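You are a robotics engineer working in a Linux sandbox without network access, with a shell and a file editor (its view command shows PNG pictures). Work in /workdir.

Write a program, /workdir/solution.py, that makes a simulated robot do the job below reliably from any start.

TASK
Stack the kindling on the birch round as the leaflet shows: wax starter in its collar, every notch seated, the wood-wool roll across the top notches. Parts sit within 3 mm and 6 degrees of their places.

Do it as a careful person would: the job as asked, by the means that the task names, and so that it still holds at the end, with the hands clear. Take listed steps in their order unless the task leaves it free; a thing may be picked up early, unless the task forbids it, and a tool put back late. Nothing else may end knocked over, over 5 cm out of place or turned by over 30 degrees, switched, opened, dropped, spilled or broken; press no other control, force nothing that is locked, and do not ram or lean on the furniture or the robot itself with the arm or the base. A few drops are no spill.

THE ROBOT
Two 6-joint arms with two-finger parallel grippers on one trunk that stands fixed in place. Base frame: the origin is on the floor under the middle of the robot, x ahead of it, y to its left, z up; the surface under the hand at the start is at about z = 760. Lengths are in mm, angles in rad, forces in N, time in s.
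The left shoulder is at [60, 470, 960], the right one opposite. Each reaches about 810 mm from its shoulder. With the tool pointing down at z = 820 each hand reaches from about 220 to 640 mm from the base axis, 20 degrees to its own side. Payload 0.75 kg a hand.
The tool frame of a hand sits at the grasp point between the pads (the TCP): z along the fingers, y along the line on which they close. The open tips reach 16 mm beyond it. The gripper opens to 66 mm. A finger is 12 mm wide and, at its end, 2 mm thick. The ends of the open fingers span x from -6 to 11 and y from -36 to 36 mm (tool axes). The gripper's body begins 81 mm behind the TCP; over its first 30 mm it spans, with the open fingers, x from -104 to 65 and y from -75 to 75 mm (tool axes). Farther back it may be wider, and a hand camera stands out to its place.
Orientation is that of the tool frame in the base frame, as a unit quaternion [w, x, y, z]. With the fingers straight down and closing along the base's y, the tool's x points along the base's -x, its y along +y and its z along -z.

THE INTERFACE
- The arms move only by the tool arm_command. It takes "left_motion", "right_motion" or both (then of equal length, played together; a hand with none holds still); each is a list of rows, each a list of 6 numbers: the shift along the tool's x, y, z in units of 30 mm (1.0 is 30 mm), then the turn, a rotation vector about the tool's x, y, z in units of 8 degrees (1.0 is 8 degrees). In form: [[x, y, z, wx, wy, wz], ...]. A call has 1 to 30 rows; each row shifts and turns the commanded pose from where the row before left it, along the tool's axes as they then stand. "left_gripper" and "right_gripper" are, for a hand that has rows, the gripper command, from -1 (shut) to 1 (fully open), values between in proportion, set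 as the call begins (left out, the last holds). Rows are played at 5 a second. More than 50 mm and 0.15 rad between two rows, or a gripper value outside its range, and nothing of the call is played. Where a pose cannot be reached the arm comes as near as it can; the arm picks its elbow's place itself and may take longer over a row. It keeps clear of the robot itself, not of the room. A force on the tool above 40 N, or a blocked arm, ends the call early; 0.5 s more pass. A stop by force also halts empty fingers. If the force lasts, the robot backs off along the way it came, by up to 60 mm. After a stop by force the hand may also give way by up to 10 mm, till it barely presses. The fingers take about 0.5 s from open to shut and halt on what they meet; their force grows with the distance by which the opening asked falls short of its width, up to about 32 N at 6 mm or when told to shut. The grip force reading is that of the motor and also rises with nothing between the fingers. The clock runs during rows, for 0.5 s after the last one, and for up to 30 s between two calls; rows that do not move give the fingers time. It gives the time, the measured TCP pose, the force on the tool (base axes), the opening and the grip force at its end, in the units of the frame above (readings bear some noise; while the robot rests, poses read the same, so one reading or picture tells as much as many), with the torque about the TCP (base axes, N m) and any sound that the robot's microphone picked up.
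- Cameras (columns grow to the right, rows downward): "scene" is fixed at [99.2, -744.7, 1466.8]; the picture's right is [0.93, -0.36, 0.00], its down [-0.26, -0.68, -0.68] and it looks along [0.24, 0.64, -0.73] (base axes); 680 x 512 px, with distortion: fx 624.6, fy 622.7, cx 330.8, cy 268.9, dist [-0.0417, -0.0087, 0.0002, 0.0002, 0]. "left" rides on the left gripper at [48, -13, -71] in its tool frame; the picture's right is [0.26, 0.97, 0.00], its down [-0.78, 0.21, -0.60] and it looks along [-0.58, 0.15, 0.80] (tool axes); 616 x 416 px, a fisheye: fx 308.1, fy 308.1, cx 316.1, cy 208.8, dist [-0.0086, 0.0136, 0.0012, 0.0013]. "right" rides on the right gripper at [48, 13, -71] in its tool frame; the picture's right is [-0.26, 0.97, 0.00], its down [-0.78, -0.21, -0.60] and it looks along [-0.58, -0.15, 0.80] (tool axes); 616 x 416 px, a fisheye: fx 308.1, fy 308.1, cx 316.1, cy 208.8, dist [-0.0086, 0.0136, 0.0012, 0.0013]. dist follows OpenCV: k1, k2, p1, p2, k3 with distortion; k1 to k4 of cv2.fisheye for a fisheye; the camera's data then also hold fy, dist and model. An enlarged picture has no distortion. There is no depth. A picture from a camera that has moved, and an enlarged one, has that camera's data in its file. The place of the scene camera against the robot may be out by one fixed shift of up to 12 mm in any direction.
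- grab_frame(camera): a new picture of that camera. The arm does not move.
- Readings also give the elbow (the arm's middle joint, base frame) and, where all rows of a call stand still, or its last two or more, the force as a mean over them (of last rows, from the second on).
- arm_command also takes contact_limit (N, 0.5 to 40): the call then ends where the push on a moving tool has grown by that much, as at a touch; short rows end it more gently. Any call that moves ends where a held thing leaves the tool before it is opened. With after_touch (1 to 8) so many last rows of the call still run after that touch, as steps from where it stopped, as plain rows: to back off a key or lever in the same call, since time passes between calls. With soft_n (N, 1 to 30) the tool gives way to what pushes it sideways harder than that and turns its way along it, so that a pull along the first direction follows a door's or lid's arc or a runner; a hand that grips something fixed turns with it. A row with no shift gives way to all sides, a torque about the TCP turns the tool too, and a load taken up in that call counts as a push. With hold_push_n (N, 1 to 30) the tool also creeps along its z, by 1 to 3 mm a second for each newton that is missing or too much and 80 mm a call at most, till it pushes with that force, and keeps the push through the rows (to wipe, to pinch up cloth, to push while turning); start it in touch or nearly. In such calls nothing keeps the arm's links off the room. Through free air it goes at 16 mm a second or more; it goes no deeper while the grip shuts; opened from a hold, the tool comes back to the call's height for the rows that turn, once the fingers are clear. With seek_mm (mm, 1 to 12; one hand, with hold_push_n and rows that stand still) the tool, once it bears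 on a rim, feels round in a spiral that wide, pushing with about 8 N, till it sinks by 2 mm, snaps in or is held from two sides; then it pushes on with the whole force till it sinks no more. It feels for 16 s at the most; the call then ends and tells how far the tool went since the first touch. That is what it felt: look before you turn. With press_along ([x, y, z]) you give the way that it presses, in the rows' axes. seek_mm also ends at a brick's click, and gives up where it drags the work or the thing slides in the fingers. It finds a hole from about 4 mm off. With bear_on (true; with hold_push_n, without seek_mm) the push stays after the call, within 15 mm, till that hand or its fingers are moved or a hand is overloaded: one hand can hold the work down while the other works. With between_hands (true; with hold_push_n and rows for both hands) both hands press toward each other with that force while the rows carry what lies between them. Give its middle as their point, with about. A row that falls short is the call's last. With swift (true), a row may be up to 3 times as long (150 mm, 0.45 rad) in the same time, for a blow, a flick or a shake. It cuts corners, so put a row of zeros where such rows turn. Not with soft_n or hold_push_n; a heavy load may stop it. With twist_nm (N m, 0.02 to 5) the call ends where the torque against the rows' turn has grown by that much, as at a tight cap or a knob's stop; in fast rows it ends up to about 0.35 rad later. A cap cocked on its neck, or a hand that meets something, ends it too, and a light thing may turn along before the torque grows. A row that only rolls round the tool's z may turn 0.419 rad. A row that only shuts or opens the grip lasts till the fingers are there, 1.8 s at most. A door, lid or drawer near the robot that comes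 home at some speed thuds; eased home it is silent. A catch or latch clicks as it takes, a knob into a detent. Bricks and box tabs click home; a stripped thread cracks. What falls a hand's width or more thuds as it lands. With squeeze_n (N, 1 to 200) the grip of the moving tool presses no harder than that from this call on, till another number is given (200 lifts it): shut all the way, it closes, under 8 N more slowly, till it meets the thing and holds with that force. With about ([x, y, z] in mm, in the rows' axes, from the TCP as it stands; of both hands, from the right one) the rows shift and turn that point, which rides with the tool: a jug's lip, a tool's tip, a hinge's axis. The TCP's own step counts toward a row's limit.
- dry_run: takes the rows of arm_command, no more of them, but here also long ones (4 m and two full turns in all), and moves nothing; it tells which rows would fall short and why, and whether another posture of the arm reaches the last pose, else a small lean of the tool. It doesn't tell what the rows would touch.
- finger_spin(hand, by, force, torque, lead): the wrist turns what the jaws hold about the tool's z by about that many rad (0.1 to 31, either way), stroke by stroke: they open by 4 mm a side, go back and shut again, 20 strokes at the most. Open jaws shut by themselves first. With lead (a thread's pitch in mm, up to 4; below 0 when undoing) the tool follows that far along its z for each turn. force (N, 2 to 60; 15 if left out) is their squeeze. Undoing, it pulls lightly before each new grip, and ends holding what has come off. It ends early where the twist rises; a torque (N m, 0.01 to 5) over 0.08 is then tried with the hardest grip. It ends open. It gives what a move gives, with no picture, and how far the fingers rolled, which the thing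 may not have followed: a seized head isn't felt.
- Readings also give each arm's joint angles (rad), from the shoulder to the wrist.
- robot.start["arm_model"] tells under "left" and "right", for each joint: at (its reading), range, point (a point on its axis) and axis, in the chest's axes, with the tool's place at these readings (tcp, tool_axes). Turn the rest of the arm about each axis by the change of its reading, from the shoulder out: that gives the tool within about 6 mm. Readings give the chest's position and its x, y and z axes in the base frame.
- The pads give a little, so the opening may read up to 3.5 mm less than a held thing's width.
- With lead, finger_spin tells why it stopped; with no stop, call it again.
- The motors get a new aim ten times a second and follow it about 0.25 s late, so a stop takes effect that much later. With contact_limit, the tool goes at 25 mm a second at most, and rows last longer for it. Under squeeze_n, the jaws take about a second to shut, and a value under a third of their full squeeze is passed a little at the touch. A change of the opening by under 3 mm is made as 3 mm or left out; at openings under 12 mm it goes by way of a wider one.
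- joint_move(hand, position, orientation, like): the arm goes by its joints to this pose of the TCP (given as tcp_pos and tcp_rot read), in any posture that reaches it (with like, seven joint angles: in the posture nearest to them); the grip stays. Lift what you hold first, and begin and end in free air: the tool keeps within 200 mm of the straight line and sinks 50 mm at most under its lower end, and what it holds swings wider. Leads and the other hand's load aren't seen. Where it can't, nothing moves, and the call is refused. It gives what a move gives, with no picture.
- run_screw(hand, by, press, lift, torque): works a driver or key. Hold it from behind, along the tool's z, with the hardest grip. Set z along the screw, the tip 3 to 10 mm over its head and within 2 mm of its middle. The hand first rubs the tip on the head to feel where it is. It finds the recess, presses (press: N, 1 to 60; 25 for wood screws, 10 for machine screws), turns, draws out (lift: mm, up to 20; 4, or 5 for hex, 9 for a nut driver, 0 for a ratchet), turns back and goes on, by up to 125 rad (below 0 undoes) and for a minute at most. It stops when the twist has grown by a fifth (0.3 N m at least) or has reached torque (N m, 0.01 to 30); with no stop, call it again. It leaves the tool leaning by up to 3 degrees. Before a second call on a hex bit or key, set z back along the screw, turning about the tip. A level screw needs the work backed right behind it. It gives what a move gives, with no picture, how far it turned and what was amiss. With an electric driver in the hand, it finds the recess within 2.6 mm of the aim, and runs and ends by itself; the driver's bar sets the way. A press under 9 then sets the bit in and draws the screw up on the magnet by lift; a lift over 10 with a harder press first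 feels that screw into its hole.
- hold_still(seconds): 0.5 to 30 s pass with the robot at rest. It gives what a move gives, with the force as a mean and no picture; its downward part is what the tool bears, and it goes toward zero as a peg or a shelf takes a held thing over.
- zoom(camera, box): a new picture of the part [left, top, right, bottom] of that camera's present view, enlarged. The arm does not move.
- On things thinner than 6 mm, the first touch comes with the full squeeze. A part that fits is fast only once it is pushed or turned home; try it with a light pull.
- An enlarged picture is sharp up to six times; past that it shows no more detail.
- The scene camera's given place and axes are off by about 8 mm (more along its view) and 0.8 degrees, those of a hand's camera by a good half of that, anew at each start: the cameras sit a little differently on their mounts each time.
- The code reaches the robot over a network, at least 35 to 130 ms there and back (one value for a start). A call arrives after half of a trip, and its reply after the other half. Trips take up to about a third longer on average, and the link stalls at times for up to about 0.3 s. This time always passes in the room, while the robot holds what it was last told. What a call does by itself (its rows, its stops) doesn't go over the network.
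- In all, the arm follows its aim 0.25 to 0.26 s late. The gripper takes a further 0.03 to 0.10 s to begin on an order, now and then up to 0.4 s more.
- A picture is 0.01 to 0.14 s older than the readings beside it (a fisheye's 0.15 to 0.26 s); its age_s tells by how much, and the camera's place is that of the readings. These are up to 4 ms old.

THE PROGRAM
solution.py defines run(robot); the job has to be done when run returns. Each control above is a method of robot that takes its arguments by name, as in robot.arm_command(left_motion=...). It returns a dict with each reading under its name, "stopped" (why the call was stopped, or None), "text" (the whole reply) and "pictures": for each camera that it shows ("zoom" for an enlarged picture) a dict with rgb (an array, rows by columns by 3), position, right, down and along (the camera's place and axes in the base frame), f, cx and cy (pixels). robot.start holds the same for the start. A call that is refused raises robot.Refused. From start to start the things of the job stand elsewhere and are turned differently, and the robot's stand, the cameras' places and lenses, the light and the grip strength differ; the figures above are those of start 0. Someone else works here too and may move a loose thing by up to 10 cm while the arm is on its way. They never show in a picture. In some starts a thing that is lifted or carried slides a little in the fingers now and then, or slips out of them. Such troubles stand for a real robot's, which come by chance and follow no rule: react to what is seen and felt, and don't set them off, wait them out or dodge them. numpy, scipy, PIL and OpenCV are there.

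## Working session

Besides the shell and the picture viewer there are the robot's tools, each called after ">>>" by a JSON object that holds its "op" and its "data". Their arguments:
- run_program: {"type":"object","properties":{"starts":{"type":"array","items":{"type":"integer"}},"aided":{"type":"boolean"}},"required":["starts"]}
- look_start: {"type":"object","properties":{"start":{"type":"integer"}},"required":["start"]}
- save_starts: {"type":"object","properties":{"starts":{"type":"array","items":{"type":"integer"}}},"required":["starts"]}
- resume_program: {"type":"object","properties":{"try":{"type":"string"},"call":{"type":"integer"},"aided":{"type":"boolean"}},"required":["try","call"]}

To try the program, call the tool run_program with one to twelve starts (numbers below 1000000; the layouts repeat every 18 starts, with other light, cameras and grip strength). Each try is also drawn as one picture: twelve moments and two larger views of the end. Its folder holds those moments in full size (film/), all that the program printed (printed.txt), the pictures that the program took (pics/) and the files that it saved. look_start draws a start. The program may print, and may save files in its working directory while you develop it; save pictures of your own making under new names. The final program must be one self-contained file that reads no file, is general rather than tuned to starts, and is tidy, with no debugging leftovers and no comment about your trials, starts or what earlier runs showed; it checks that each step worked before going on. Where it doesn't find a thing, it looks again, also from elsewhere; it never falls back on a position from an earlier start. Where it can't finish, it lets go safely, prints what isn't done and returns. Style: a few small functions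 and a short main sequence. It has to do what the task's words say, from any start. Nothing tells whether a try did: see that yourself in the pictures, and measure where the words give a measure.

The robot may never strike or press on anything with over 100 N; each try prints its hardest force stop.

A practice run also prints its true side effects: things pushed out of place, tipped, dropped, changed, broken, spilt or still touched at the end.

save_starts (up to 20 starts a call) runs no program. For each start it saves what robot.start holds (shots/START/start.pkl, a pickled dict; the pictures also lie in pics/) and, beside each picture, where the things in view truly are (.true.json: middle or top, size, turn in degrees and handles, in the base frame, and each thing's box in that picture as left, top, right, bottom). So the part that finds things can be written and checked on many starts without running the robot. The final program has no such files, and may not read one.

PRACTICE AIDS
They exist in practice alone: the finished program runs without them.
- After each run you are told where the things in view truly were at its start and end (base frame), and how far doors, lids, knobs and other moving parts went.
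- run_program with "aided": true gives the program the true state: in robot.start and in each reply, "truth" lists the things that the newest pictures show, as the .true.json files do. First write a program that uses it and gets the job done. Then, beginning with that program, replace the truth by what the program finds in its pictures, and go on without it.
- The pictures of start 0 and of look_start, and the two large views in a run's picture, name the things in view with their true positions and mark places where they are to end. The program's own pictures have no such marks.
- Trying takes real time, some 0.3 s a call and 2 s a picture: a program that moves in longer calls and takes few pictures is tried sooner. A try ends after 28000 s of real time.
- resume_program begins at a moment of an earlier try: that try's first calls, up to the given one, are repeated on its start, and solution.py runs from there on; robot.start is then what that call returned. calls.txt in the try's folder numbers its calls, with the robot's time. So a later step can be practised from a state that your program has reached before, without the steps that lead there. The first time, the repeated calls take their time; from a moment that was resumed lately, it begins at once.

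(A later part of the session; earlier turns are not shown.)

View /workdir/pics/m1.png

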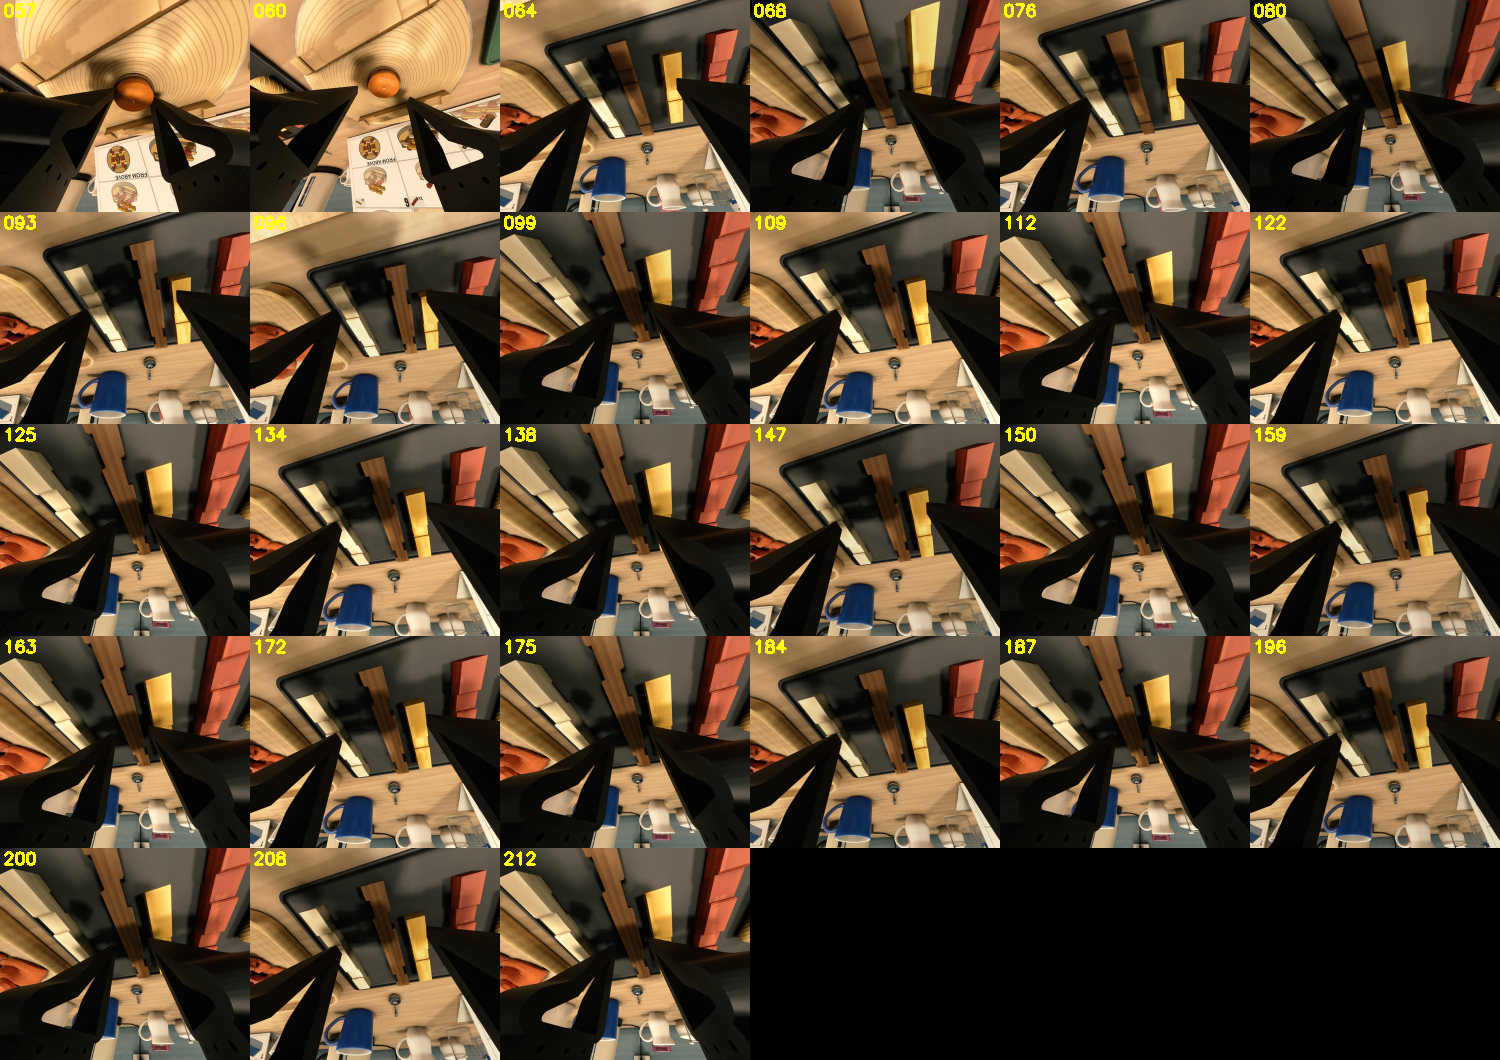

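View /workdir/pics/m2.png

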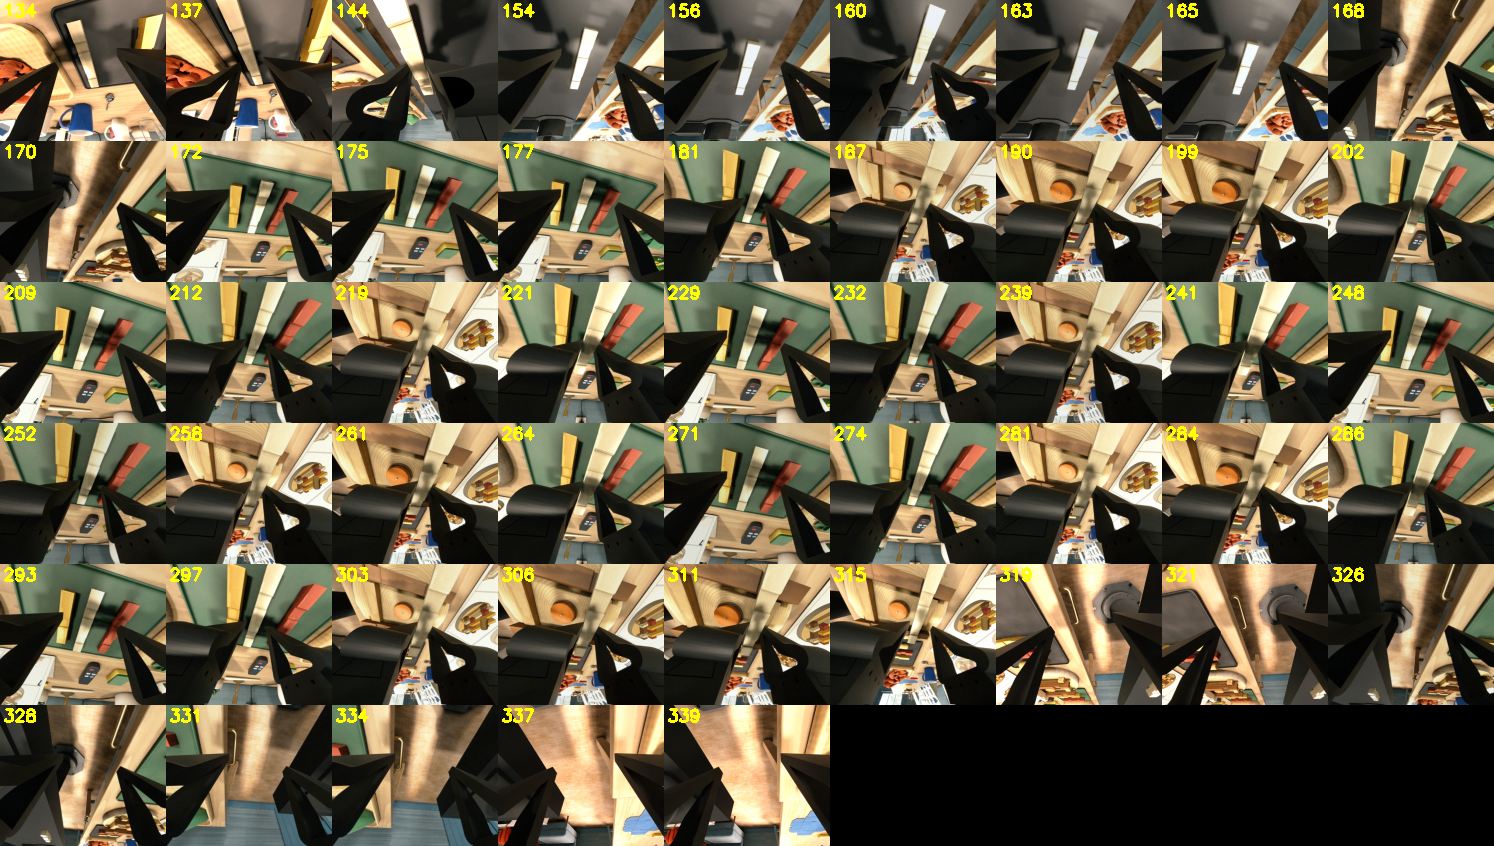

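```bash
cd /workdir && ls && wc -l src/* solution.py && cat build.sh && cat src/p4_job.py
```

```text
bias.py
build.sh
cal.py
cal2.py
chk.py
dev.py
drops.py
ed.py
ed_a.py
ed_b.py
ed_c.py
ed_d.py
final_v1.py
final_v2.py
final_v3.py
final_v4.py
geo1.py
hintstat.pkl
hist.py
hyst.pkl
land.py
leanref0.pkl
leanref1.pkl
lst.py
lst.txt
margins.py
mkset.py
mont.py
o1.txt
o2.txt
p4_old.py
pics
plot.py
probe_head.py
push.py
res.py
runs
sets
sheet.py
shots
show.py
show2.py
showlog.py
solution.py
src
src_before_roll
stackset.pkl
start0
story.py
t1.py
t10.py
t109.py
t109b.py
t11.py
t113.py
t12.py
t13.py
t14.py
t15.py
t16.py
t2.py
t20.py
t21.py
t22.py
t23.py
t24.py
t25.py
t26.py
t27.py
t28.py
t29.py
t3.py
t30.py
t31.py
t32.py
t33.py
t34.py
t4.py
t5.py
t6.py
t7.py
t8.py
t9.py
tcol.py
tcol2.py
tr.py
vis.py
    44 src/dbg.py
    21 src/inject_a.py
    20 src/inject_b.py
    22 src/inject_c.py
    14 src/inject_d.py
    18 src/inject_e.py
   181 src/p1_shapes.py
    36 src/p1b_kit.py
   162 src/p2_vision.py
    55 src/p2b_spot.py
   162 src/p3_arm.py
   398 src/p4_job.py
    32 src/probe1.py
    33 src/probe2.py
    31 src/probe3.py
    20 src/probe_desc.py
    16 src/probe_lift.py
    29 src/probe_roll.py
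   980 solution.py
  2274 total
#!/bin/bash
cd /workdir/src
if [ "$1" = final ]; then cat p1_shapes.py p1b_kit.py p2_vision.py p2b_spot.py p3_arm.py p4_job.py | grep -v 'DEBUG_' > ../solution.py
else cat p1_shapes.py p1b_kit.py p2_vision.py p2b_spot.py p3_arm.py p4_job.py dbg.py $1 > ../solution.py; fi
cd .. && python -c "import solution" && wc -l solution.py


# ---------------------------------------------------------------- finding things

FRONT, BACK = ([(x, y) for y in (480, 280, 80)] for x in (330, 430))      # where a hand looks from
TRIES = 12                                                                  # for each step
CLEARANCE = 16                                                              # how much wider than a part it opens


def faced(arm, kind, pose):
    """Of the poses that look alike, the one whose x points away from the arm's shoulder."""
    off = arm.heading(pose) - yaw_of(pose)
    return pose @ flat(yaw=off if kind is WAX else np.pi * np.round(off / np.pi))


def hold(kind, pose, lean=0.0):
    """The pose, in the part's own frame, of a hand that takes it from above."""
    return unroll(pose) @ frame((0, 0, kind.pinch), (0, -lean, 0)) @ DOWN @ frame(-PAD)


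def best_hold(arm, kind, pose):
    """The most upright hold with which the arm reaches the part, or None."""
    pose = faced(arm, kind, pose)
    holds = (hold(kind, pose, lean) for lean in ((0, 0.18, 0.36) if kind in (WAX, ROLL) else (0,)))
    return next((hand for hand in holds if arm.overreach(moved(pose @ hand, (0, 0, 50))) < 0), None)


def vantage(kind, pose, hand, back):
    """A pose of the hand from which its camera sees the whole thing."""
    return moved(pose @ frame((-back - kind.size[0] / 4, 0, 0)) @ hand, (0, 0, 130 if kind is ROUND else 75))


def on_deck(kind):
    return DECK @ frame((0, 0, kind.size[2] / 2))


def colour_share(view, kind, pose):
    """How much of the thing's top shows in its own colour; nothing for a stick that looks more like another wood."""
    points = colour_points(kind)[0]
    seen = put(inv(view.camera) @ pose @ unroll(pose), np.c_[points, np.full(len(points), 0.4 * kind.size[2])])
    pixels = view.project(seen)
    shows = (pixels > 0).all(1) & (pixels < view.size).all(1) & ~blocked(seen, view.hidden.at(inv(view.camera)).solids)
    colours = view.sample(pixels[:, None])[:, 0]
    own, *woods = (np.mean(shows * likeness(colours, like)) for like in (kind, *STICKS))
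    return 0 if kind in STICKS and own < max(woods) else own


def recognise(arm, view, kind, shape, guesses):
    """The pose of a thing of this kind in the picture, or None. It may lie askew, or a stick rolled over."""
    best, found = 0.8, None
    rolls = np.pi / 2 * np.arange(4 if kind in STICKS else 1)
    for askew, (_, guess), roll in itertools.product((0, 1), guesses, rolls):
        guess = guess @ frame(turn=(roll, 0, 0))
        sight = np.r_[(0.04 + 0.06 * askew) * (inv(guess) @ view.camera)[:3, 3], 0, 0, 0]
        cov = spread((5, 2.5, 2), (arm.tilt_doubt + 7 * askew, arm.tilt_doubt + 5 * askew, 2.5 + askew), unroll(guess))
        pose, share, _ = fit(view, shape, guess, cov + np.outer(sight, sight))
        colour = colour_share(view, kind, pose)
        DEBUG_NOTE('recognise', kind.name, askew, share, colour, pose)
        rating = share + 0.3 * min(colour, 0.5) - 0.05 * (askew + (roll > 0))
        if colour > 0.1 and rating > best:
            best, found = rating, pose
        if best > 0.98:
            break
    return found


def track(arm, view, shape, pose, shift, degrees):
    """Fit a thing anew, after a move that is uncertain by so much."""
    return fit(view, shape, pose, spread(shift, degrees, inv(pose) @ arm.pose) + spread(0.5, 0.2))


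def misfit(kind, pose, goal):
    """How far the part's two ends lie from where the goal would have them."""
    ends = np.outer((-1, 1), (0.35 * kind.size[0], 0, 0))
    return put(pose, ends) - put(goal, ends)


# ---------------------------------------------------------------- sticks that have fallen awkwardly

def roll_over(arm, pose, way):
    """Roll a stick by a quarter turn, to the left (1) or right (-1), with the shut fingertips on its top."""
    top = pose @ unroll(pose) @ frame((14.5, 1.5 * way, 10.5))          # clear of every notch
    tips = top @ DOWN @ frame(-TIP)
    arm.grip(0)
    arm.steer(moved(tips, (0, 0, 12)))
    arm.lower(gap(tips, arm.pose)[2] + 5.3)
    arm.command([moved(arm.aim, way * offset * top[:3, 1]) for offset in range(4, 37, 4)])
    arm.lift(35)


def crowded_side(view, pose):
    """On which side of a stick, left (1) or right (-1), a neighbour covers more of the dark tray."""
    strips = np.array([[(x, y, 9) for x in range(-50, 0, 5)] for y in (22, -22)])
    left, right = view.sample(view.project(put(inv(view.camera) @ pose, strips)))[..., 0].mean(1)
    return 1 if left > right else -1


# ---------------------------------------------------------------- the job

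class Job:
    def __init__(self, robot):
        self.arms = [Arm(robot, 'left'), Arm(robot, 'right')]
        self.builder, self.base = self.arms[0], None        # the round's pose as the builder sees it
        self.sure = False                                   # whether the round is known to be there
        self.shifts = np.zeros((0, 2))                      # how far each placed part lies beside its seat
        self.drift = np.zeros(2)                            # how parts tend to land beside their aim
        self.hints = []                                     # (score, kind, pose), as seen from afar

    @property
    def stack(self):
        placed = enumerate(zip(self.shifts, STEPS), 1)
        return sum((kind.shape.at(moved(seat, (*shift, 0)), k) for k, (shift, (kind, seat)) in placed), ROUND.shape)

    @property
    def working_height(self):
        return ROUND_TOP + STEPS[:len(self.shifts) + 1][-1][1][2, 3]

    def other(self, arm):
        return self.arms[arm is self.arms[0]]

    def park(self, arm):
        home = flat((300, 0.9 * arm.shoulder[1], 990)) @ DOWN
        if norm(gap(arm.pose, home)[:3]) > 60:
            arm.travel(home, 960)

    def send(self, arm, goal):
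        """Move one arm about, over the deck and the stack, with the other out of its way."""
        self.park(self.other(arm))
        arm.travel(goal, max(DECK[2, 3], self.working_height) + 72)

    def spare(self, kind, pose):
        """Whether a part still to be placed can lie there: on the deck, or short of the table's tall back row."""
        x, _, z = pose[:3, 3]
        if x < DECK_EDGE + 65:
            return x < DECK_EDGE and z > DECK[2, 3] - 10
        if kind is ROUND or self.base is None:
            return True
        if x > self.base[0, 3] + 110 or z < TRAY_FLOOR - 10:
            return False
        place = (inv(self.base) @ pose)[:3, 3]
        if place[2] < 0:
            return norm(place[:2]) > 100
        return all(norm(place[:2] - seat[:2, 3]) > 25 for other, seat in STEPS[:len(self.shifts)] if other is kind)

    def guesses(self, view, kind, height):
        """What looks like the thing in this view. A round under a stack is told by its topmost stick."""
        if kind is ROUND and len(self.shifts) > 1:
            top, seat = STEPS[len(self.shifts) - 1]
            return [(score, pose @ flat(yaw=yaw) @ inv(seat))
                    for score, pose in candidates(view, top, height + seat[2, 3]) for yaw in (0, np.pi)]
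        return [(score, pose) for score, pose in candidates(view, kind, height) if self.spare(kind, pose)]

    def survey(self, kinds, stations):
        self.hints = [hint for hint in self.hints if hint[1] not in kinds]
        for arm in self.arms:
            for x, y in stations:
                self.send(arm, flat((x, np.sign(arm.shoulder[1]) * y, 1000)) @ DOWN)
                view = arm.look(NARROW)
                for kind in kinds:
                    height = ROUND_TOP if kind is ROUND else TRAY_FLOOR + kind.size[2] / 2
                    self.hints += [(score, kind, pose) for score, pose in self.guesses(view, kind, height)]
        self.hints.sort(key=lambda hint: -hint[0])

    def expect(self, kind, pose):
        self.hints.insert(0, (np.inf, kind, pose))

    def forget(self, kind, pose):
        self.hints = [hint for hint in self.hints if hint[1] is not kind or norm(gap(hint[2], pose)[:2]) > 45]

    def arm_for(self, kind, pose):
        """The builder if it reaches the thing, else the other arm, and its hold."""
        nearer = min(self.arms, key=lambda arm: norm(pose[:3, 3] - arm.shoulder))
        for arm in (nearer,) if kind is ROUND else (self.builder, nearer):
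            hand = best_hold(arm, kind, pose)
            if hand is not None:
                return arm, hand
        return nearer, hold(kind, faced(nearer, kind, pose))

    def spot(self, arm, kind, hand, pose):
        """The pose of such a thing about here, or None where a second look from farther back fails too."""
        for back in (5, 30):
            self.send(arm, vantage(kind, faced(arm, kind, pose), hand, back))
            if arm.width < 60 and not arm.load:
                arm.grip(66)
            view = arm.look(NARROW)
            guesses = self.guesses(view, kind, pose[2, 3]) + [(0, pose)]
            found = recognise(arm, view, kind, self.stack if kind is ROUND else kind.shape, guesses)
            if found is not None and self.spare(kind, found):
                return arm.level_by(found)
        return None

    def inspect(self, kind, pose):
        """Look closely for a thing about here; gives the arm that looked, its hold and the thing's pose."""
        for _ in range(3):
            arm, hand = self.arm_for(kind, pose)
            found = self.spot(arm, kind, hand, pose)
            if found is None:
                return None
            near, pose = norm(gap(pose, found)[:2]) < 30, found
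            if near and self.arm_for(kind, pose)[0] is arm:
                break
        return arm, self.arm_for(kind, pose)[1], pose if kind is ROUND else faced(arm, kind, pose)

    def find(self, kind):
        """Look wherever something like the thing has shown, then look about afresh, on the deck too."""
        for stations in (None, FRONT, BACK, FRONT):
            if stations:
                self.survey([kind], stations)
                if kind is not ROUND:
                    self.expect(kind, on_deck(kind))
            for _ in range(4):
                hint = next((pose for _, what, pose in self.hints if what is kind and self.spare(kind, pose)), None)
                if hint is not None:
                    self.forget(kind, hint)
                    if found := self.inspect(kind, hint):
                        self.forget(kind, found[2])
                        return found
        raise Stuck(f'no {kind.name} is to be found')

    def find_round(self):
        self.builder, _, pose = self.find(ROUND)
        turn = (0 if self.base is None else yaw_of(self.base)) - yaw_of(pose)
        self.base, self.sure = pose @ flat(yaw=np.pi * np.round(turn / np.pi)), True

    def straddle(self, arm, kind, hand, pose):
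        """Bring the open fingers down on both sides of an upright part; gives the part's pose."""
        arm.grip(kind.size[1] + CLEARANCE)
        arm.steer(moved(pose @ hand, (0, 0, 32)))
        view = arm.look(WIDE)
        pose, share, _ = track(arm, view, kind.shape, pose, 2.5, 1)
        if share < GOOD:
            raise Mishap(f'the {kind.name} is no longer where it was')
        pose = arm.level_by(pose)
        if pose[2, 2] < 0.7:
            roll_over(arm, pose, 1 if unroll(pose)[2, 1] < 0 else -1)
            raise Mishap(f'the {kind.name} does not lie upright')
        arm.steer(moved(pose @ hand, (0, 0, 25)))
        with suppress(Mishap):
            arm.lower(gap(pose @ hand, arm.pose)[2])
        DEBUG_NOTE('grasp error', gap(pose @ hand, arm.pose))
        if gap(pose @ hand, arm.pose)[2] > 8:
            arm.lift(30)
            if kind in STICKS and pose[2, 3] < ROUND_TOP:
                roll_over(arm, pose, crowded_side(view, pose))      # pushes the neighbour aside
            raise Mishap(f'the fingers do not get down beside the {kind.name}')
        return pose

    def pick(self, kind):
        arm, hand, pose = self.find(kind)
        self.expect(kind, pose)
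        pose = self.straddle(arm, kind, hand, pose)
        arm.grip(0, kind.squeeze)
        self.forget(kind, pose)
        arm.load, arm.origin = kind, pose
        arm.held = moved(inv(hand), gap(inv(hand), inv(arm.pose) @ pose)[:3] * (1, 0, 1))
        DEBUG_NOTE('width', arm.width)
        if not arm.holding:
            self.let_go(arm)
            raise Mishap(f'the fingers have not closed on the {kind.name}')
        arm.lift(35)
        if not arm.holding:
            raise Mishap(f'the {kind.name} has slipped from the fingers')

    def fetch(self, kind):
        """Get the part into the builder's fingers, by way of the deck where only the other arm reaches it."""
        helper = self.other(self.builder)
        for _ in range(3):
            if helper.load:
                self.set_down(helper, faced(helper, kind, on_deck(kind)))
            if not self.builder.load:
                self.pick(kind)
            if self.builder.load:
                return
        raise Mishap(f'the {kind.name} does not come within reach')

    def let_go(self, arm):
        kind, arm.load = arm.load, None
        self.expect(kind, arm.pose @ arm.held)
        arm.grip(max(arm.width, kind.size[1]) + CLEARANCE)
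        arm.lift(35)

    def set_down(self, arm, spot):
        self.send(arm, moved(spot @ inv(arm.held), (0, 0, 45)))
        with suppress(Mishap):
            arm.look(WIDE)
        arm.steer(moved(spot @ inv(arm.held), (0, 0, 12)))
        arm.lower(gap(spot, arm.pose @ arm.held)[2] + 2)
        self.let_go(arm)

    def sight(self, view, shift, degrees):
        """Measure the stack in a picture of the builder's; gives the round's pose as seen there."""
        base, share, shifts = track(self.builder, view, self.stack, self.base, shift, degrees)
        if share < GOOD:
            self.sure, self.builder.tilt_doubt = False, 3.0
            self.expect(ROUND, self.base)
            raise Mishap('the round is no longer where it was')
        self.base, self.shifts = self.builder.level_by(base), self.shifts + shifts
        return base

    def seat(self, kind, seat):
        """Line the held part up over its seat, press it in and let go."""
        arm = self.builder
        seat = inv(self.base) @ faced(arm, kind, self.base @ seat)

        def off(goal):
            DEBUG_NOTE('misfit', misfit(kind, inv(self.base) @ arm.pose @ arm.held, goal).ravel())
            return misfit(kind, inv(self.base) @ arm.pose @ arm.held, goal)

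        def hand(goal, height):
            return self.base @ moved(goal, (0, 0, height)) @ inv(arm.held)

        self.send(arm, hand(seat, 55))
        self.sight(arm.look(WIDE), 3.5, 1.5)
        arm.steer(hand(seat, 22))
        for attempt in range(5):
            sway = self.shifts[-2:].sum(0) / 2
            goal = seat if kind is ROLL else moved(seat, (*(sway - sway.clip(-1, 1) - self.drift), 0))
            arm.steer(hand(goal, 11))
            self.sight(arm.look(WIDE), 1.2, 0.5)
            for _ in range(6):
                if abs(off(goal)[:, :2]).max() < 0.7:
                    break
                arm.steer(hand(goal, 11))
            arm.lower(off(goal)[:, 2].max() + (1 if kind is ROLL else 2.5))
            self.sight(arm.look(WIDE), 0.8, 0.4)
            if kind is not WAX:
                self.drift = (0.7 * self.drift + 0.3 * off(goal).mean(0)[:2]).clip(-1, 1)
            DEBUG_NOTE('landed', attempt, misfit(kind, inv(self.base) @ arm.pose @ arm.held, seat).ravel(), self.drift, self.shifts)
            if off(seat)[:, 2].max() < 2 and norm(off(seat).mean(0)[:2]) < kind.margin + 0.2 * attempt:
                return self.let_go(arm)
            arm.lift(14)
        raise Mishap(f'the {kind.name} does not go into its seat')

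    def check(self, kind, seat, margin):
        """See that the part has stayed in its seat, and count it to the stack."""
        view = self.builder.look(WIDE)
        fingers = view.hidden
        view.hidden = fingers + kind.shape.at(self.base @ seat)
        base = self.sight(view, 1.5, 0.6)
        view.hidden = fingers + self.stack.at(base)
        free, share, _ = fit(view, kind.shape, base @ seat, spread(1.5, 1.5))
        seated, _, _ = fit(view, kind.shape, base @ seat, spread((1.5, 1.5, 0.03), (0.03, 0.03, 1.5)))
        off, height = gap(seat, inv(base) @ seated), misfit(kind, inv(base) @ free, seat)[:, 2].max()
        DEBUG_NOTE('check', kind.name, share, off, height)
        if share < GOOD or norm(off[:2]) > margin or abs(off[5]) > 0.08 or height > 2.2:
            raise Mishap(f'the {kind.name} has not stayed in its seat')
        self.shifts = np.r_[self.shifts, [off[:2]]]
        self.forget(kind, self.base @ seat)

    def recover(self):
        """After a mishap: note where a lost part fell, and put back one that is held but would not do."""
        for arm in self.arms:
            if arm.load and not arm.holding:
                kind, fell, arm.load = arm.load, arm.pose @ arm.held, None
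                height = TRAY_FLOOR + kind.size[2] / 2
                if norm(gap(self.base, fell)[:2]) < 100:
                    height = self.working_height + 4
                elif fell[0, 3] < DECK_EDGE:
                    height = on_deck(kind)[2, 3]
                self.expect(kind, flat((*fell[:2, 3], height), yaw_of(fell)))
            elif arm.load and self.sure:
                self.set_down(arm, arm.origin)

    def add(self, kind, seat):
        """One step of the leaflet, taken up again after a mishap from where things then are."""
        for attempt in range(TRIES):
            try:
                self.recover()
                if not self.sure:
                    self.find_round()
                self.fetch(kind)
                self.seat(kind, seat)
                return self.check(kind, seat, min(1.4 * kind.margin + 0.2 * attempt, 3))
            except Mishap as mishap:
                DEBUG_NOTE('MISHAP', mishap)
                print(f'Trying again, as {mishap}.')
        raise Stuck(f'the {kind.name} is not in its seat after {TRIES} tries')


def run(robot):
    job = Job(robot)
    try:
        for arm in job.arms:
            job.park(arm)
        job.survey([ROUND, WAX, OAK, BIRCH, CHERRY, PINE, ROLL], FRONT)
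        for kind, seat in STEPS:
            DEBUG_NOTE('STEP', kind.name)
            job.add(kind, seat)
        DEBUG_NOTE('FINAL', job.shifts)
    except (Mishap, Stuck, robot.Refused) as trouble:
        left = ', '.join(kind.name for kind, _ in STEPS[len(job.shifts):])
        print(f'Not finished, as {trouble}. Still to place: {left}.')
    for arm in job.arms:
        with suppress(Mishap, robot.Refused):
            if arm.holding:
                job.set_down(arm, arm.origin)
        with suppress(Mishap, robot.Refused):
            job.park(arm)
```

```bash
cd /workdir && cat src/p1_shapes.py src/p1b_kit.py src/p2_vision.py
```

```text
"""Stack the kindling on the birch round as the leaflet shows.

Things are found by fitting their edges in the hand cameras' pictures. The arm nearer the
round builds; what it cannot reach, the other arm lays ready on the robot's flat deck.
Lengths are in mm, angles in rad, and a pose is a 4 x 4 matrix.
"""
import itertools
from contextlib import suppress
from dataclasses import dataclass

import cv2
import numpy as np
from numpy.linalg import inv, norm
from scipy.linalg import block_diag
from scipy.spatial import ConvexHull, cKDTree
from scipy.spatial.transform import Rotation


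# ---------------------------------------------------------------- poses

def frame(shift=(0, 0, 0), turn=(0, 0, 0)):
    pose = np.eye(4)
    pose[:3, :3], pose[:3, 3] = Rotation.from_rotvec(turn).as_matrix(), shift
    return pose


def flat(place=(0, 0, 0), yaw=0.0):
    return frame(place, (0, 0, yaw))


def yaw_of(pose):
    return np.arctan2(pose[1, 0], pose[0, 0])


def twist(pose):
    return np.r_[pose[:3, 3], Rotation.from_matrix(pose[:3, :3]).as_rotvec()]


def gap(start, end):
    """The shift and turn, in base axes, that lead from one pose to another."""
    return np.r_[end[:3, 3] - start[:3, 3], twist(end @ inv(start))[3:]]


def moved(pose, shift=(0, 0, 0), turn=(0, 0, 0)):
    """The pose shifted along the base axes and turned about its own origin."""
    result = frame(turn=turn) @ pose
    result[:3, 3] = pose[:3, 3] + shift
    return result


def unroll(pose):
    """The quarter turns about its length that bring a stick on its side or back upright."""
    quarters = np.round(np.arctan2(pose[2, 1], pose[2, 2]) / (np.pi / 2))
    return frame(turn=(-quarters * np.pi / 2, 0, 0))


def put(pose, points):
    return points @ pose[:3, :3].T + pose[:3, 3]


def unit(vectors):
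    return vectors / np.maximum(norm(vectors, axis=-1, keepdims=True), 1e-9)


def spread(shift, degrees, pivot=np.eye(4)):
    """Covariance of a pose that may be off by so much along and about the pivot's axes."""
    deviation = np.r_[np.broadcast_to(shift, 3), np.radians(np.broadcast_to(degrees, 3))]
    carry = np.kron(np.eye(2), pivot[:3, :3])
    carry[:3, 3:] = np.cross(pivot[:3, 3], pivot[:3, :3].T).T
    return carry @ np.diag(deviation ** 2) @ carry.T


# ---------------------------------------------------------------- shapes

RIDGE, CREASE, SMOOTH = range(3)


class Shape:
    """Edge samples (point, tangent, two face normals) and the convex solids that hide them.

    In a stack, `parts` tells to which loose part each sample belongs; 0 is the fixed one.
    """

    def __init__(self, edges=np.zeros((0, 4, 3)), sorts=np.zeros(0, int), solids=(), parts=0):
        self.edges, self.sorts, self.solids = edges, sorts, list(solids)
        self.parts = np.broadcast_to(parts, len(sorts))

    def __add__(self, other):
        return Shape(np.r_[self.edges, other.edges], np.r_[self.sorts, other.sorts],
                     self.solids + other.solids, np.r_[self.parts, other.parts])

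    def at(self, pose, part=0):
        edges, back = self.edges @ pose[:3, :3].T, inv(pose)
        edges[:, 0] += pose[:3, 3]
        return Shape(edges, self.sorts, [planes @ back for planes in self.solids], self.parts + part)


def line(start, end, normals, sort=RIDGE):
    run = np.subtract(end, start)
    count = int(norm(run)) + 1
    edges = np.array([[start, unit(run), *normals]] * count, float)
    edges[:, 0] += np.outer((np.arange(count) + 0.5) / count, run)
    return Shape(edges, np.full(count, sort))


def solid(corners):
    return Shape(solids=[np.unique(ConvexHull(list(corners)).equations.round(4), axis=0)])


def prism(profile, half, smooth=False, taper=1):
    """The edges of a clockwise (x, z) profile, drawn out to both sides along y.

    The far edge of a flat side is left out where that side is seen almost edge-on.
    """
    corners, side = np.array([(x, 0, z) for x, z in profile], float), np.array([0, 1.0, 0])
    following = np.roll(corners, -1, 0)
    normals, shape = unit(np.cross(following - corners, side)), Shape()
    for a, b, normal, before in zip(corners, following, normals, np.roll(normals, 1, 0)):
        sort = SMOOTH if smooth else RIDGE if np.cross(before, normal)[1] > 0 else CREASE
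        shape += line(a - half * side, a + half * side, (before, normal), sort)
        for end in (side, -side):
            faces = normal, end + (0 if smooth else 0.15) * normal
            shape += line(taper * a + half * end, taper * b + half * end, faces)
    return shape


def cylinder(radius, half, taper=1):
    """A cylinder along y, its end faces narrower by the taper."""
    angles = np.linspace(0, 2 * np.pi, 48, endpoint=False)
    profile = radius * np.c_[np.cos(angles), -np.sin(angles)]
    core = solid((x, y, z) for x, z in 0.97 * taper * profile[::3] for y in (0.3 - half, half - 0.3))
    return prism(profile, half, True, taper) + core


def ring(radius, height, facing, sort=RIDGE):
    angles = np.linspace(0, 2 * np.pi, int(6 * radius), endpoint=False)
    out = np.c_[np.cos(angles), np.sin(angles), 0 * angles]
    up = np.tile([0, 0, 1.0], (len(out), 1))
    edges = np.stack([radius * out + height * up, np.cross(up, out), up, facing * out], 1)
    return Shape(edges, np.full(len(out), sort))


def stick(half, above, below, foot=11):
    """A stick along x, 20 wide and 22 high, with chamfered notches at the given places."""
    notch = [(-12.3, 11), (-10.8, 9.5), (-10.8, 7), (10.8, 7), (10.8, 9.5), (12.3, 11)]
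    top, bottom = ([(-half, end)] + [(x + u, z) for x in places for u, z in notch] + [(half, end)]
                   for places, end in ((above, 11), (below, foot)))
    shape = prism(top + [(-x, -z) for x, z in bottom], 10)
    shape += solid(itertools.product((0.3 - half, half - 0.3), (-9.7, 9.7), (-6.1, 6.1)))
    for sign, face in ((1, top), (-1, bottom)):
        for (a, z), (b, _) in zip(face[::6], face[1::6]):
            shape += solid(itertools.product((a + 0.3, b - 0.3), (-9.7, 9.7), (0, sign * (z - 0.3))))
    return shape


def birch_round():
    """The round's top with its bark and collar, and the two rails along y."""
    shape = ring(111, 0, 1) + ring(113, 0, 1) + ring(24.5, 5, 1) + ring(21, 5, -1)
    shape += ring(24.5, 0, 1, CREASE) + ring(21, 0, -1, CREASE)
    for x in (-65, 65):
        shape += stick(80, (-56, 56), (), foot=6.4).at(flat((x, 0, 6.4), np.pi / 2))
    return shape


def finger_edges(width):
    """The fingers' outline as the hand camera sees it, in the tool frame."""
    corners = ((17.6, 21.9, -29), (8.4, 1.8, 16), (8.4, 0, 16), (-1.6, 0, 16), (-17.5, 4.5, -29))
    shape = Shape()
    for sign in (-1, 1):
        points = [(x, sign * (width / 2 + out), z) for x, out, z in corners]
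            shape += line(a, b, ((0, 0, -1), (0, 0, 1)))
    return shape


def finger_solids(width):
    tip = [(x, out, 17) for x in (-2.3, 9.2) for out in (-0.5, 2.5)]
    root = [(x, out, -55) for x in (-28, 25) for out in (5, 36)]
    knuckle = list(itertools.product((-30, 26), (6, 45), (-42, -75)))
    return sum((solid((x, sign * (width / 2 + out), z) for x, out, z in corners)
                for sign in (-1, 1) for corners in (tip + root, knuckle)), Shape())


# ---------------------------------------------------------------- the kit

@dataclass(eq=False)
class Kind:
    name: str
    shape: Shape
    size: tuple
    colour: tuple           # log(red / green), log(green / blue), least brightness
    squeeze: float = 200
    pinch: float = 0        # how far above its middle the pads take it
    margin: float = 1.7     # how far beside its place it may land before it is set anew


ROUND = Kind('birch round', birch_round(), (222, 222, 0), (0.19, 0.40, 150))
WAX = Kind('wax starter', cylinder(19.9, 11.6).at(frame(turn=(np.pi / 2, 0, 0))), (40, 40, 24), (0.5, 0.86, 150),
           squeeze=14, pinch=8)
OAK = Kind('oak stick', stick(91, (-47, 47), (-65, 65)), (182, 20, 22), (0.38, 0.47, 110))
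BIRCH = Kind('birch stick', stick(82, (-38, 38), (-56, 56)), (164, 20, 22), (0.09, 0.22, 170))
CHERRY = Kind('cherry stick', stick(73, (-29, 29), (-47, 47)), (146, 20, 22), (0.71, 0.35, 130))
PINE = Kind('pine stick', stick(64, (0,), (-38, 38)), (128, 20, 22), (0.19, 0.71, 170))
ROLL = Kind('wood-wool roll', cylinder(13.85, 45, 0.863).at(flat(yaw=np.pi / 2)), (90, 26, 26), (0.21, 0.53, 170),
            squeeze=10, margin=0.85)
STICKS = OAK, BIRCH, CHERRY, PINE

# The leaflet's steps, each with its seat in the frame of the round's top.
STEPS = [(WAX, flat((0, 0, 11.3))),
         *((OAK, flat((0, y, 20.4))) for y in (-56, 56)),
         *((BIRCH, flat((x, 0, 34.4), np.pi / 2)) for x in (47, -47)),
         *((CHERRY, flat((0, y, 48.4))) for y in (-38, 38)),
         *((PINE, flat((x, 0, 62.4), np.pi / 2)) for x in (29, -29)),
         (ROLL, flat((0, 0, 82.7)))]

TRAY_FLOOR, ROUND_TOP = 765, 790.6
DECK, DECK_EDGE = flat((120, 0, 833), np.pi / 2), 170


# ---------------------------------------------------------------- seeing

BINS = 12
PLANAR = [0, 1, 5]          # of a twist: x, y and yaw
GOOD = 0.5                  # share of a thing's edges that has to be borne out


def edge_distances(image):
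    """For each of BINS edge directions, every pixel's distance to the nearest such edge."""
    tone = np.log(image + 20)
    gx, gy = cv2.Sobel(tone, -1, 1, 0) / 8, cv2.Sobel(tone, -1, 0, 1) / 8
    channel = np.argmax(gx * gx + gy * gy, 2)[..., None]
    gx, gy = (np.take_along_axis(g, channel, 2)[..., 0] for g in (gx, gy))
    edge = cv2.Canny((gx * 2e4).astype(np.int16), (gy * 2e4).astype(np.int16), 300, 600, L2gradient=True)
    way = np.arctan2(gy, gx) * BINS / np.pi
    near = [(edge > 0) & (abs((way - k + BINS / 2) % BINS - BINS / 2) < 1) for k in range(BINS)]
    return np.array([cv2.distanceTransform(np.uint8(~mask), cv2.DIST_L2, 3) for mask in near])


def bin_of(along):
    return np.round(np.arctan2(along[:, 0], -along[:, 1]) * BINS / np.pi).astype(int) % BINS


class View:
    """An undistorted picture, the camera's pose, and what is known to block the sight."""

    def __init__(self, picture, camera, hidden=Shape()):
        self.image = cv2.GaussianBlur(picture['rgb'].astype(np.float32), (0, 0), 0.7)
        self.f, self.centre = picture['f'], np.array([picture['cx'], picture['cy']])
        self.size = np.array(self.image.shape[1::-1])
        self.camera, self.hidden = camera, hidden
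        self.distances = edge_distances(self.image)

    def project(self, points):
        return self.f * points[..., :2] / np.maximum(points[..., 2:], 1) + self.centre

    def sample(self, pixels):
        grid = pixels.reshape(len(pixels), -1, 2).astype(np.float32)
        colours = cv2.remap(self.image, grid, None, cv2.INTER_LINEAR, borderMode=cv2.BORDER_REPLICATE)
        return colours.reshape(*pixels.shape[:-1], 3)


def blocked(points, solids):
    """Which points, given in the camera's frame, lie behind one of the solids."""
    behind = np.zeros(len(points), bool)
    for planes in solids:
        rate = points @ planes[:, :3].T
        reach = -planes[:, 3] / np.where(abs(rate) < 1e-9, 1e-9, rate)
        behind |= np.where(rate < 0, reach, 0).max(1) < np.where(rate < 0, 1, reach).min(1).clip(max=1)
    return behind


def facing(shape):
    """Which edge samples, given in the camera's frame, show, and which are part of the contour."""
    fronts = ((shape.edges[:, 2:] * shape.edges[:, :1]).sum(2) < 0).sum(1)
    return np.choose(shape.sorts, [fronts > 0, fronts == 2, fronts == 1]), fronts == 1


def outline(view, shape, pose):
    """Evenly spread points on the visible edges, their direction in the picture, and their parts."""
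    seen = shape.at(pose)
    points, (shows, contour) = seen.edges[:, 0], facing(seen)
    pixels = view.project(points)
    step = view.project(points + seen.edges[:, 1]) - pixels
    length = norm(step, axis=1)
    inside = (points[:, 2] > 20) & (pixels > 6).all(1) & (pixels < view.size - 7).all(1)
    keep = np.flatnonzero(shows & inside & (length > 0.25))
    keep = keep[np.diff(np.cumsum(length[keep]) // 5, prepend=-1) > 0]
    keep = keep[~blocked(points[keep], seen.solids + view.hidden.at(inv(view.camera)).solids)]
    pixels, along, contour = pixels[keep], unit(step[keep]), contour[keep]
    a, b = cKDTree(pixels).query_pairs(4, output_type='ndarray').T
    apart = abs(((pixels[b] - pixels[a]) * along[a, ::-1] * (-1, 1)).sum(1))
    merge = (abs((along[a] * along[b]).sum(1)) > 0.95) & (apart > 0.4) & (apart < 2.5)
    clear = contour | ~np.isin(np.arange(len(keep)), np.r_[a[merge], b[merge]])
    return shape.edges[keep[clear], 0], along[clear], shape.parts[keep[clear]]


def sensitivity(view, points, along, pose):
    """How far each edge point moves across its edge, in pixels, as the pose changes."""
    seen, across = put(pose, points), along[:, ::-1] * (-1, 1)
    pull = np.c_[across, -(across * seen[:, :2]).sum(1) / seen[:, 2]] * view.f / seen[:, 2:] @ pose[:3, :3]
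    return np.c_[pull, np.cross(points, pull)]


def rough_fit(view, points, along, guess, cov):
    """Annealed random search for the pose near the guess whose edges lie closest to the picture's."""
    rng = np.random.default_rng(0)
    some = rng.permutation(len(points))[:220]
    points, along, root = points[some], along[some], np.linalg.cholesky(cov)

    def rating(draws, blur):
        steps = draws @ root.T
        turns = guess[:3, :3] @ Rotation.from_rotvec(steps[:, 3:]).as_matrix()
        seen = points @ turns.transpose(0, 2, 1) + put(guess, steps[:, :3])[:, None]
        u, v = np.clip(view.project(seen) + 0.5, 0, view.size - 1).astype(int).transpose(2, 0, 1)
        closeness = 1 / (1 + (view.distances[bin_of(along), v, u] / blur) ** 2)
        return closeness.mean(1) - 0.002 * (draws ** 2).sum(1)

    slopes = sensitivity(view, points, along, guess) @ root
    stiffness, axes = np.linalg.eigh(slopes.T @ slopes / len(slopes))
    draws = 1.2 * rng.normal(size=(4800, 6))
    for blur, count in ((5, 120), (4, 100), (3, 60), (2.5, 40), (2, 25), (1.5, 12)):
        best = draws[np.argsort(-rating(draws, blur))[:count]]
        jitter = rng.normal(size=(1200, 6)) / np.sqrt(stiffness / (0.45 * blur) ** 2 + 4) @ axes.T
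        draws = np.r_[best, best[np.arange(1200) % count] + jitter]
    return guess @ frame(*np.split(root @ draws[np.argmax(rating(draws, 1.5))], 2))


def edge_offsets(view, pixels, along, reach):
    """How far across each expected edge the picture's edge lies, and how strong it is."""
    steps, across = np.arange(-6, 6.1, 0.5), along[:, ::-1] * (-1, 1)
    grid = (pixels[:, None, None] + steps[:, None, None] * across[:, None, None]
            + np.linspace(-3, 3, 5)[:, None] * along[:, None, None])
    strip = view.sample(grid).mean(2)
    slope = norm(strip[:, 2:] - strip[:, :-2], axis=2)
    a, b, c = slope[:, :-2], slope[:, 1:-1], slope[:, 2:]
    offset = steps[2:-2] + 0.25 * (a - c) / np.minimum(a - 2 * b + c, -1e-6)
    strength = np.where((b >= a) & (b > c), b / (norm(strip[:, 2:-2], axis=2) + 30), 0)
    best = np.arange(len(b)), np.argmax(strength / (strength + 0.08) * np.exp(-0.5 * (offset / reach) ** 2), 1)
    return offset[best].clip(-6, 6), strength[best]


def play(count):
    """Covariance of a stack's loose parts on the level: each has its own play, and that of the layers below."""
    layers = (np.arange(count) + 1) // 2
    return np.kron(np.minimum.outer(layers, layers) + np.eye(count), 0.15 * np.eye(2))


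def fit(view, shape, guess, cov):
    """The shape's pose near the guess, the share of its edges that bear it out, and its loose parts' shifts.

    The share is that of the worst-held degree of freedom, so that a stick does not pass
    on its long edges alone.
    """
    count = shape.parts.max()
    guess, prior = inv(view.camera) @ guess, inv(block_diag(cov, play(count)))
    pose, shifts = guess, np.zeros((count, 2))
    for stage in (None, (2.5, 2, 1.5), (1.2, 1, 1)):
        resting, along, parts = outline(view, shape, pose)
        if len(resting) < 20:
            return view.camera @ guess, 0.0, shifts
        if stage is None:
            pose = rough_fit(view, resting, along, guess, cov)
            continue
        member = parts[:, None] == np.arange(1, count + 1)
        for reach in stage:
            points = resting + member @ shifts @ np.eye(2, 3)
            offset, strength = edge_offsets(view, view.project(put(pose, points)), along, reach)
            slopes = sensitivity(view, points, along, pose)
            slopes = np.c_[slopes, member.repeat(2, 1) * np.tile(slopes[:, :2], count)]
            stray, step = np.r_[twist(inv(guess) @ pose), shifts.ravel()], np.zeros(len(prior))
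            for _ in range(3):
                weight = 0.5 / (1 + (0.02 / (strength + 1e-6)) ** 2) / (1 + (2 * (offset - slopes @ step) / reach) ** 2)
                step = np.linalg.solve(slopes.T * weight @ slopes + prior, slopes.T @ (weight * offset) - prior @ stray)
            pose, shifts = pose @ frame(step[:3], step[3:6]), shifts + step[6:].reshape(count, 2)
    hit = (strength > 0.012) & (abs(offset - slopes @ step) < 0.7 + 0.15 * view.f / put(pose, points)[:, 2])
    slopes, prior = slopes[:, PLANAR], prior[np.ix_(PLANAR, PLANAR)]
    shares = np.linalg.eigvals(np.linalg.solve(slopes.T @ slopes + prior, slopes.T * hit @ slopes + prior))
    DEBUG_FIT(view, pose, points, hit, shares)
    return view.camera @ pose, min(hit.mean(), 1.5 * shares.real.min()), shifts
```

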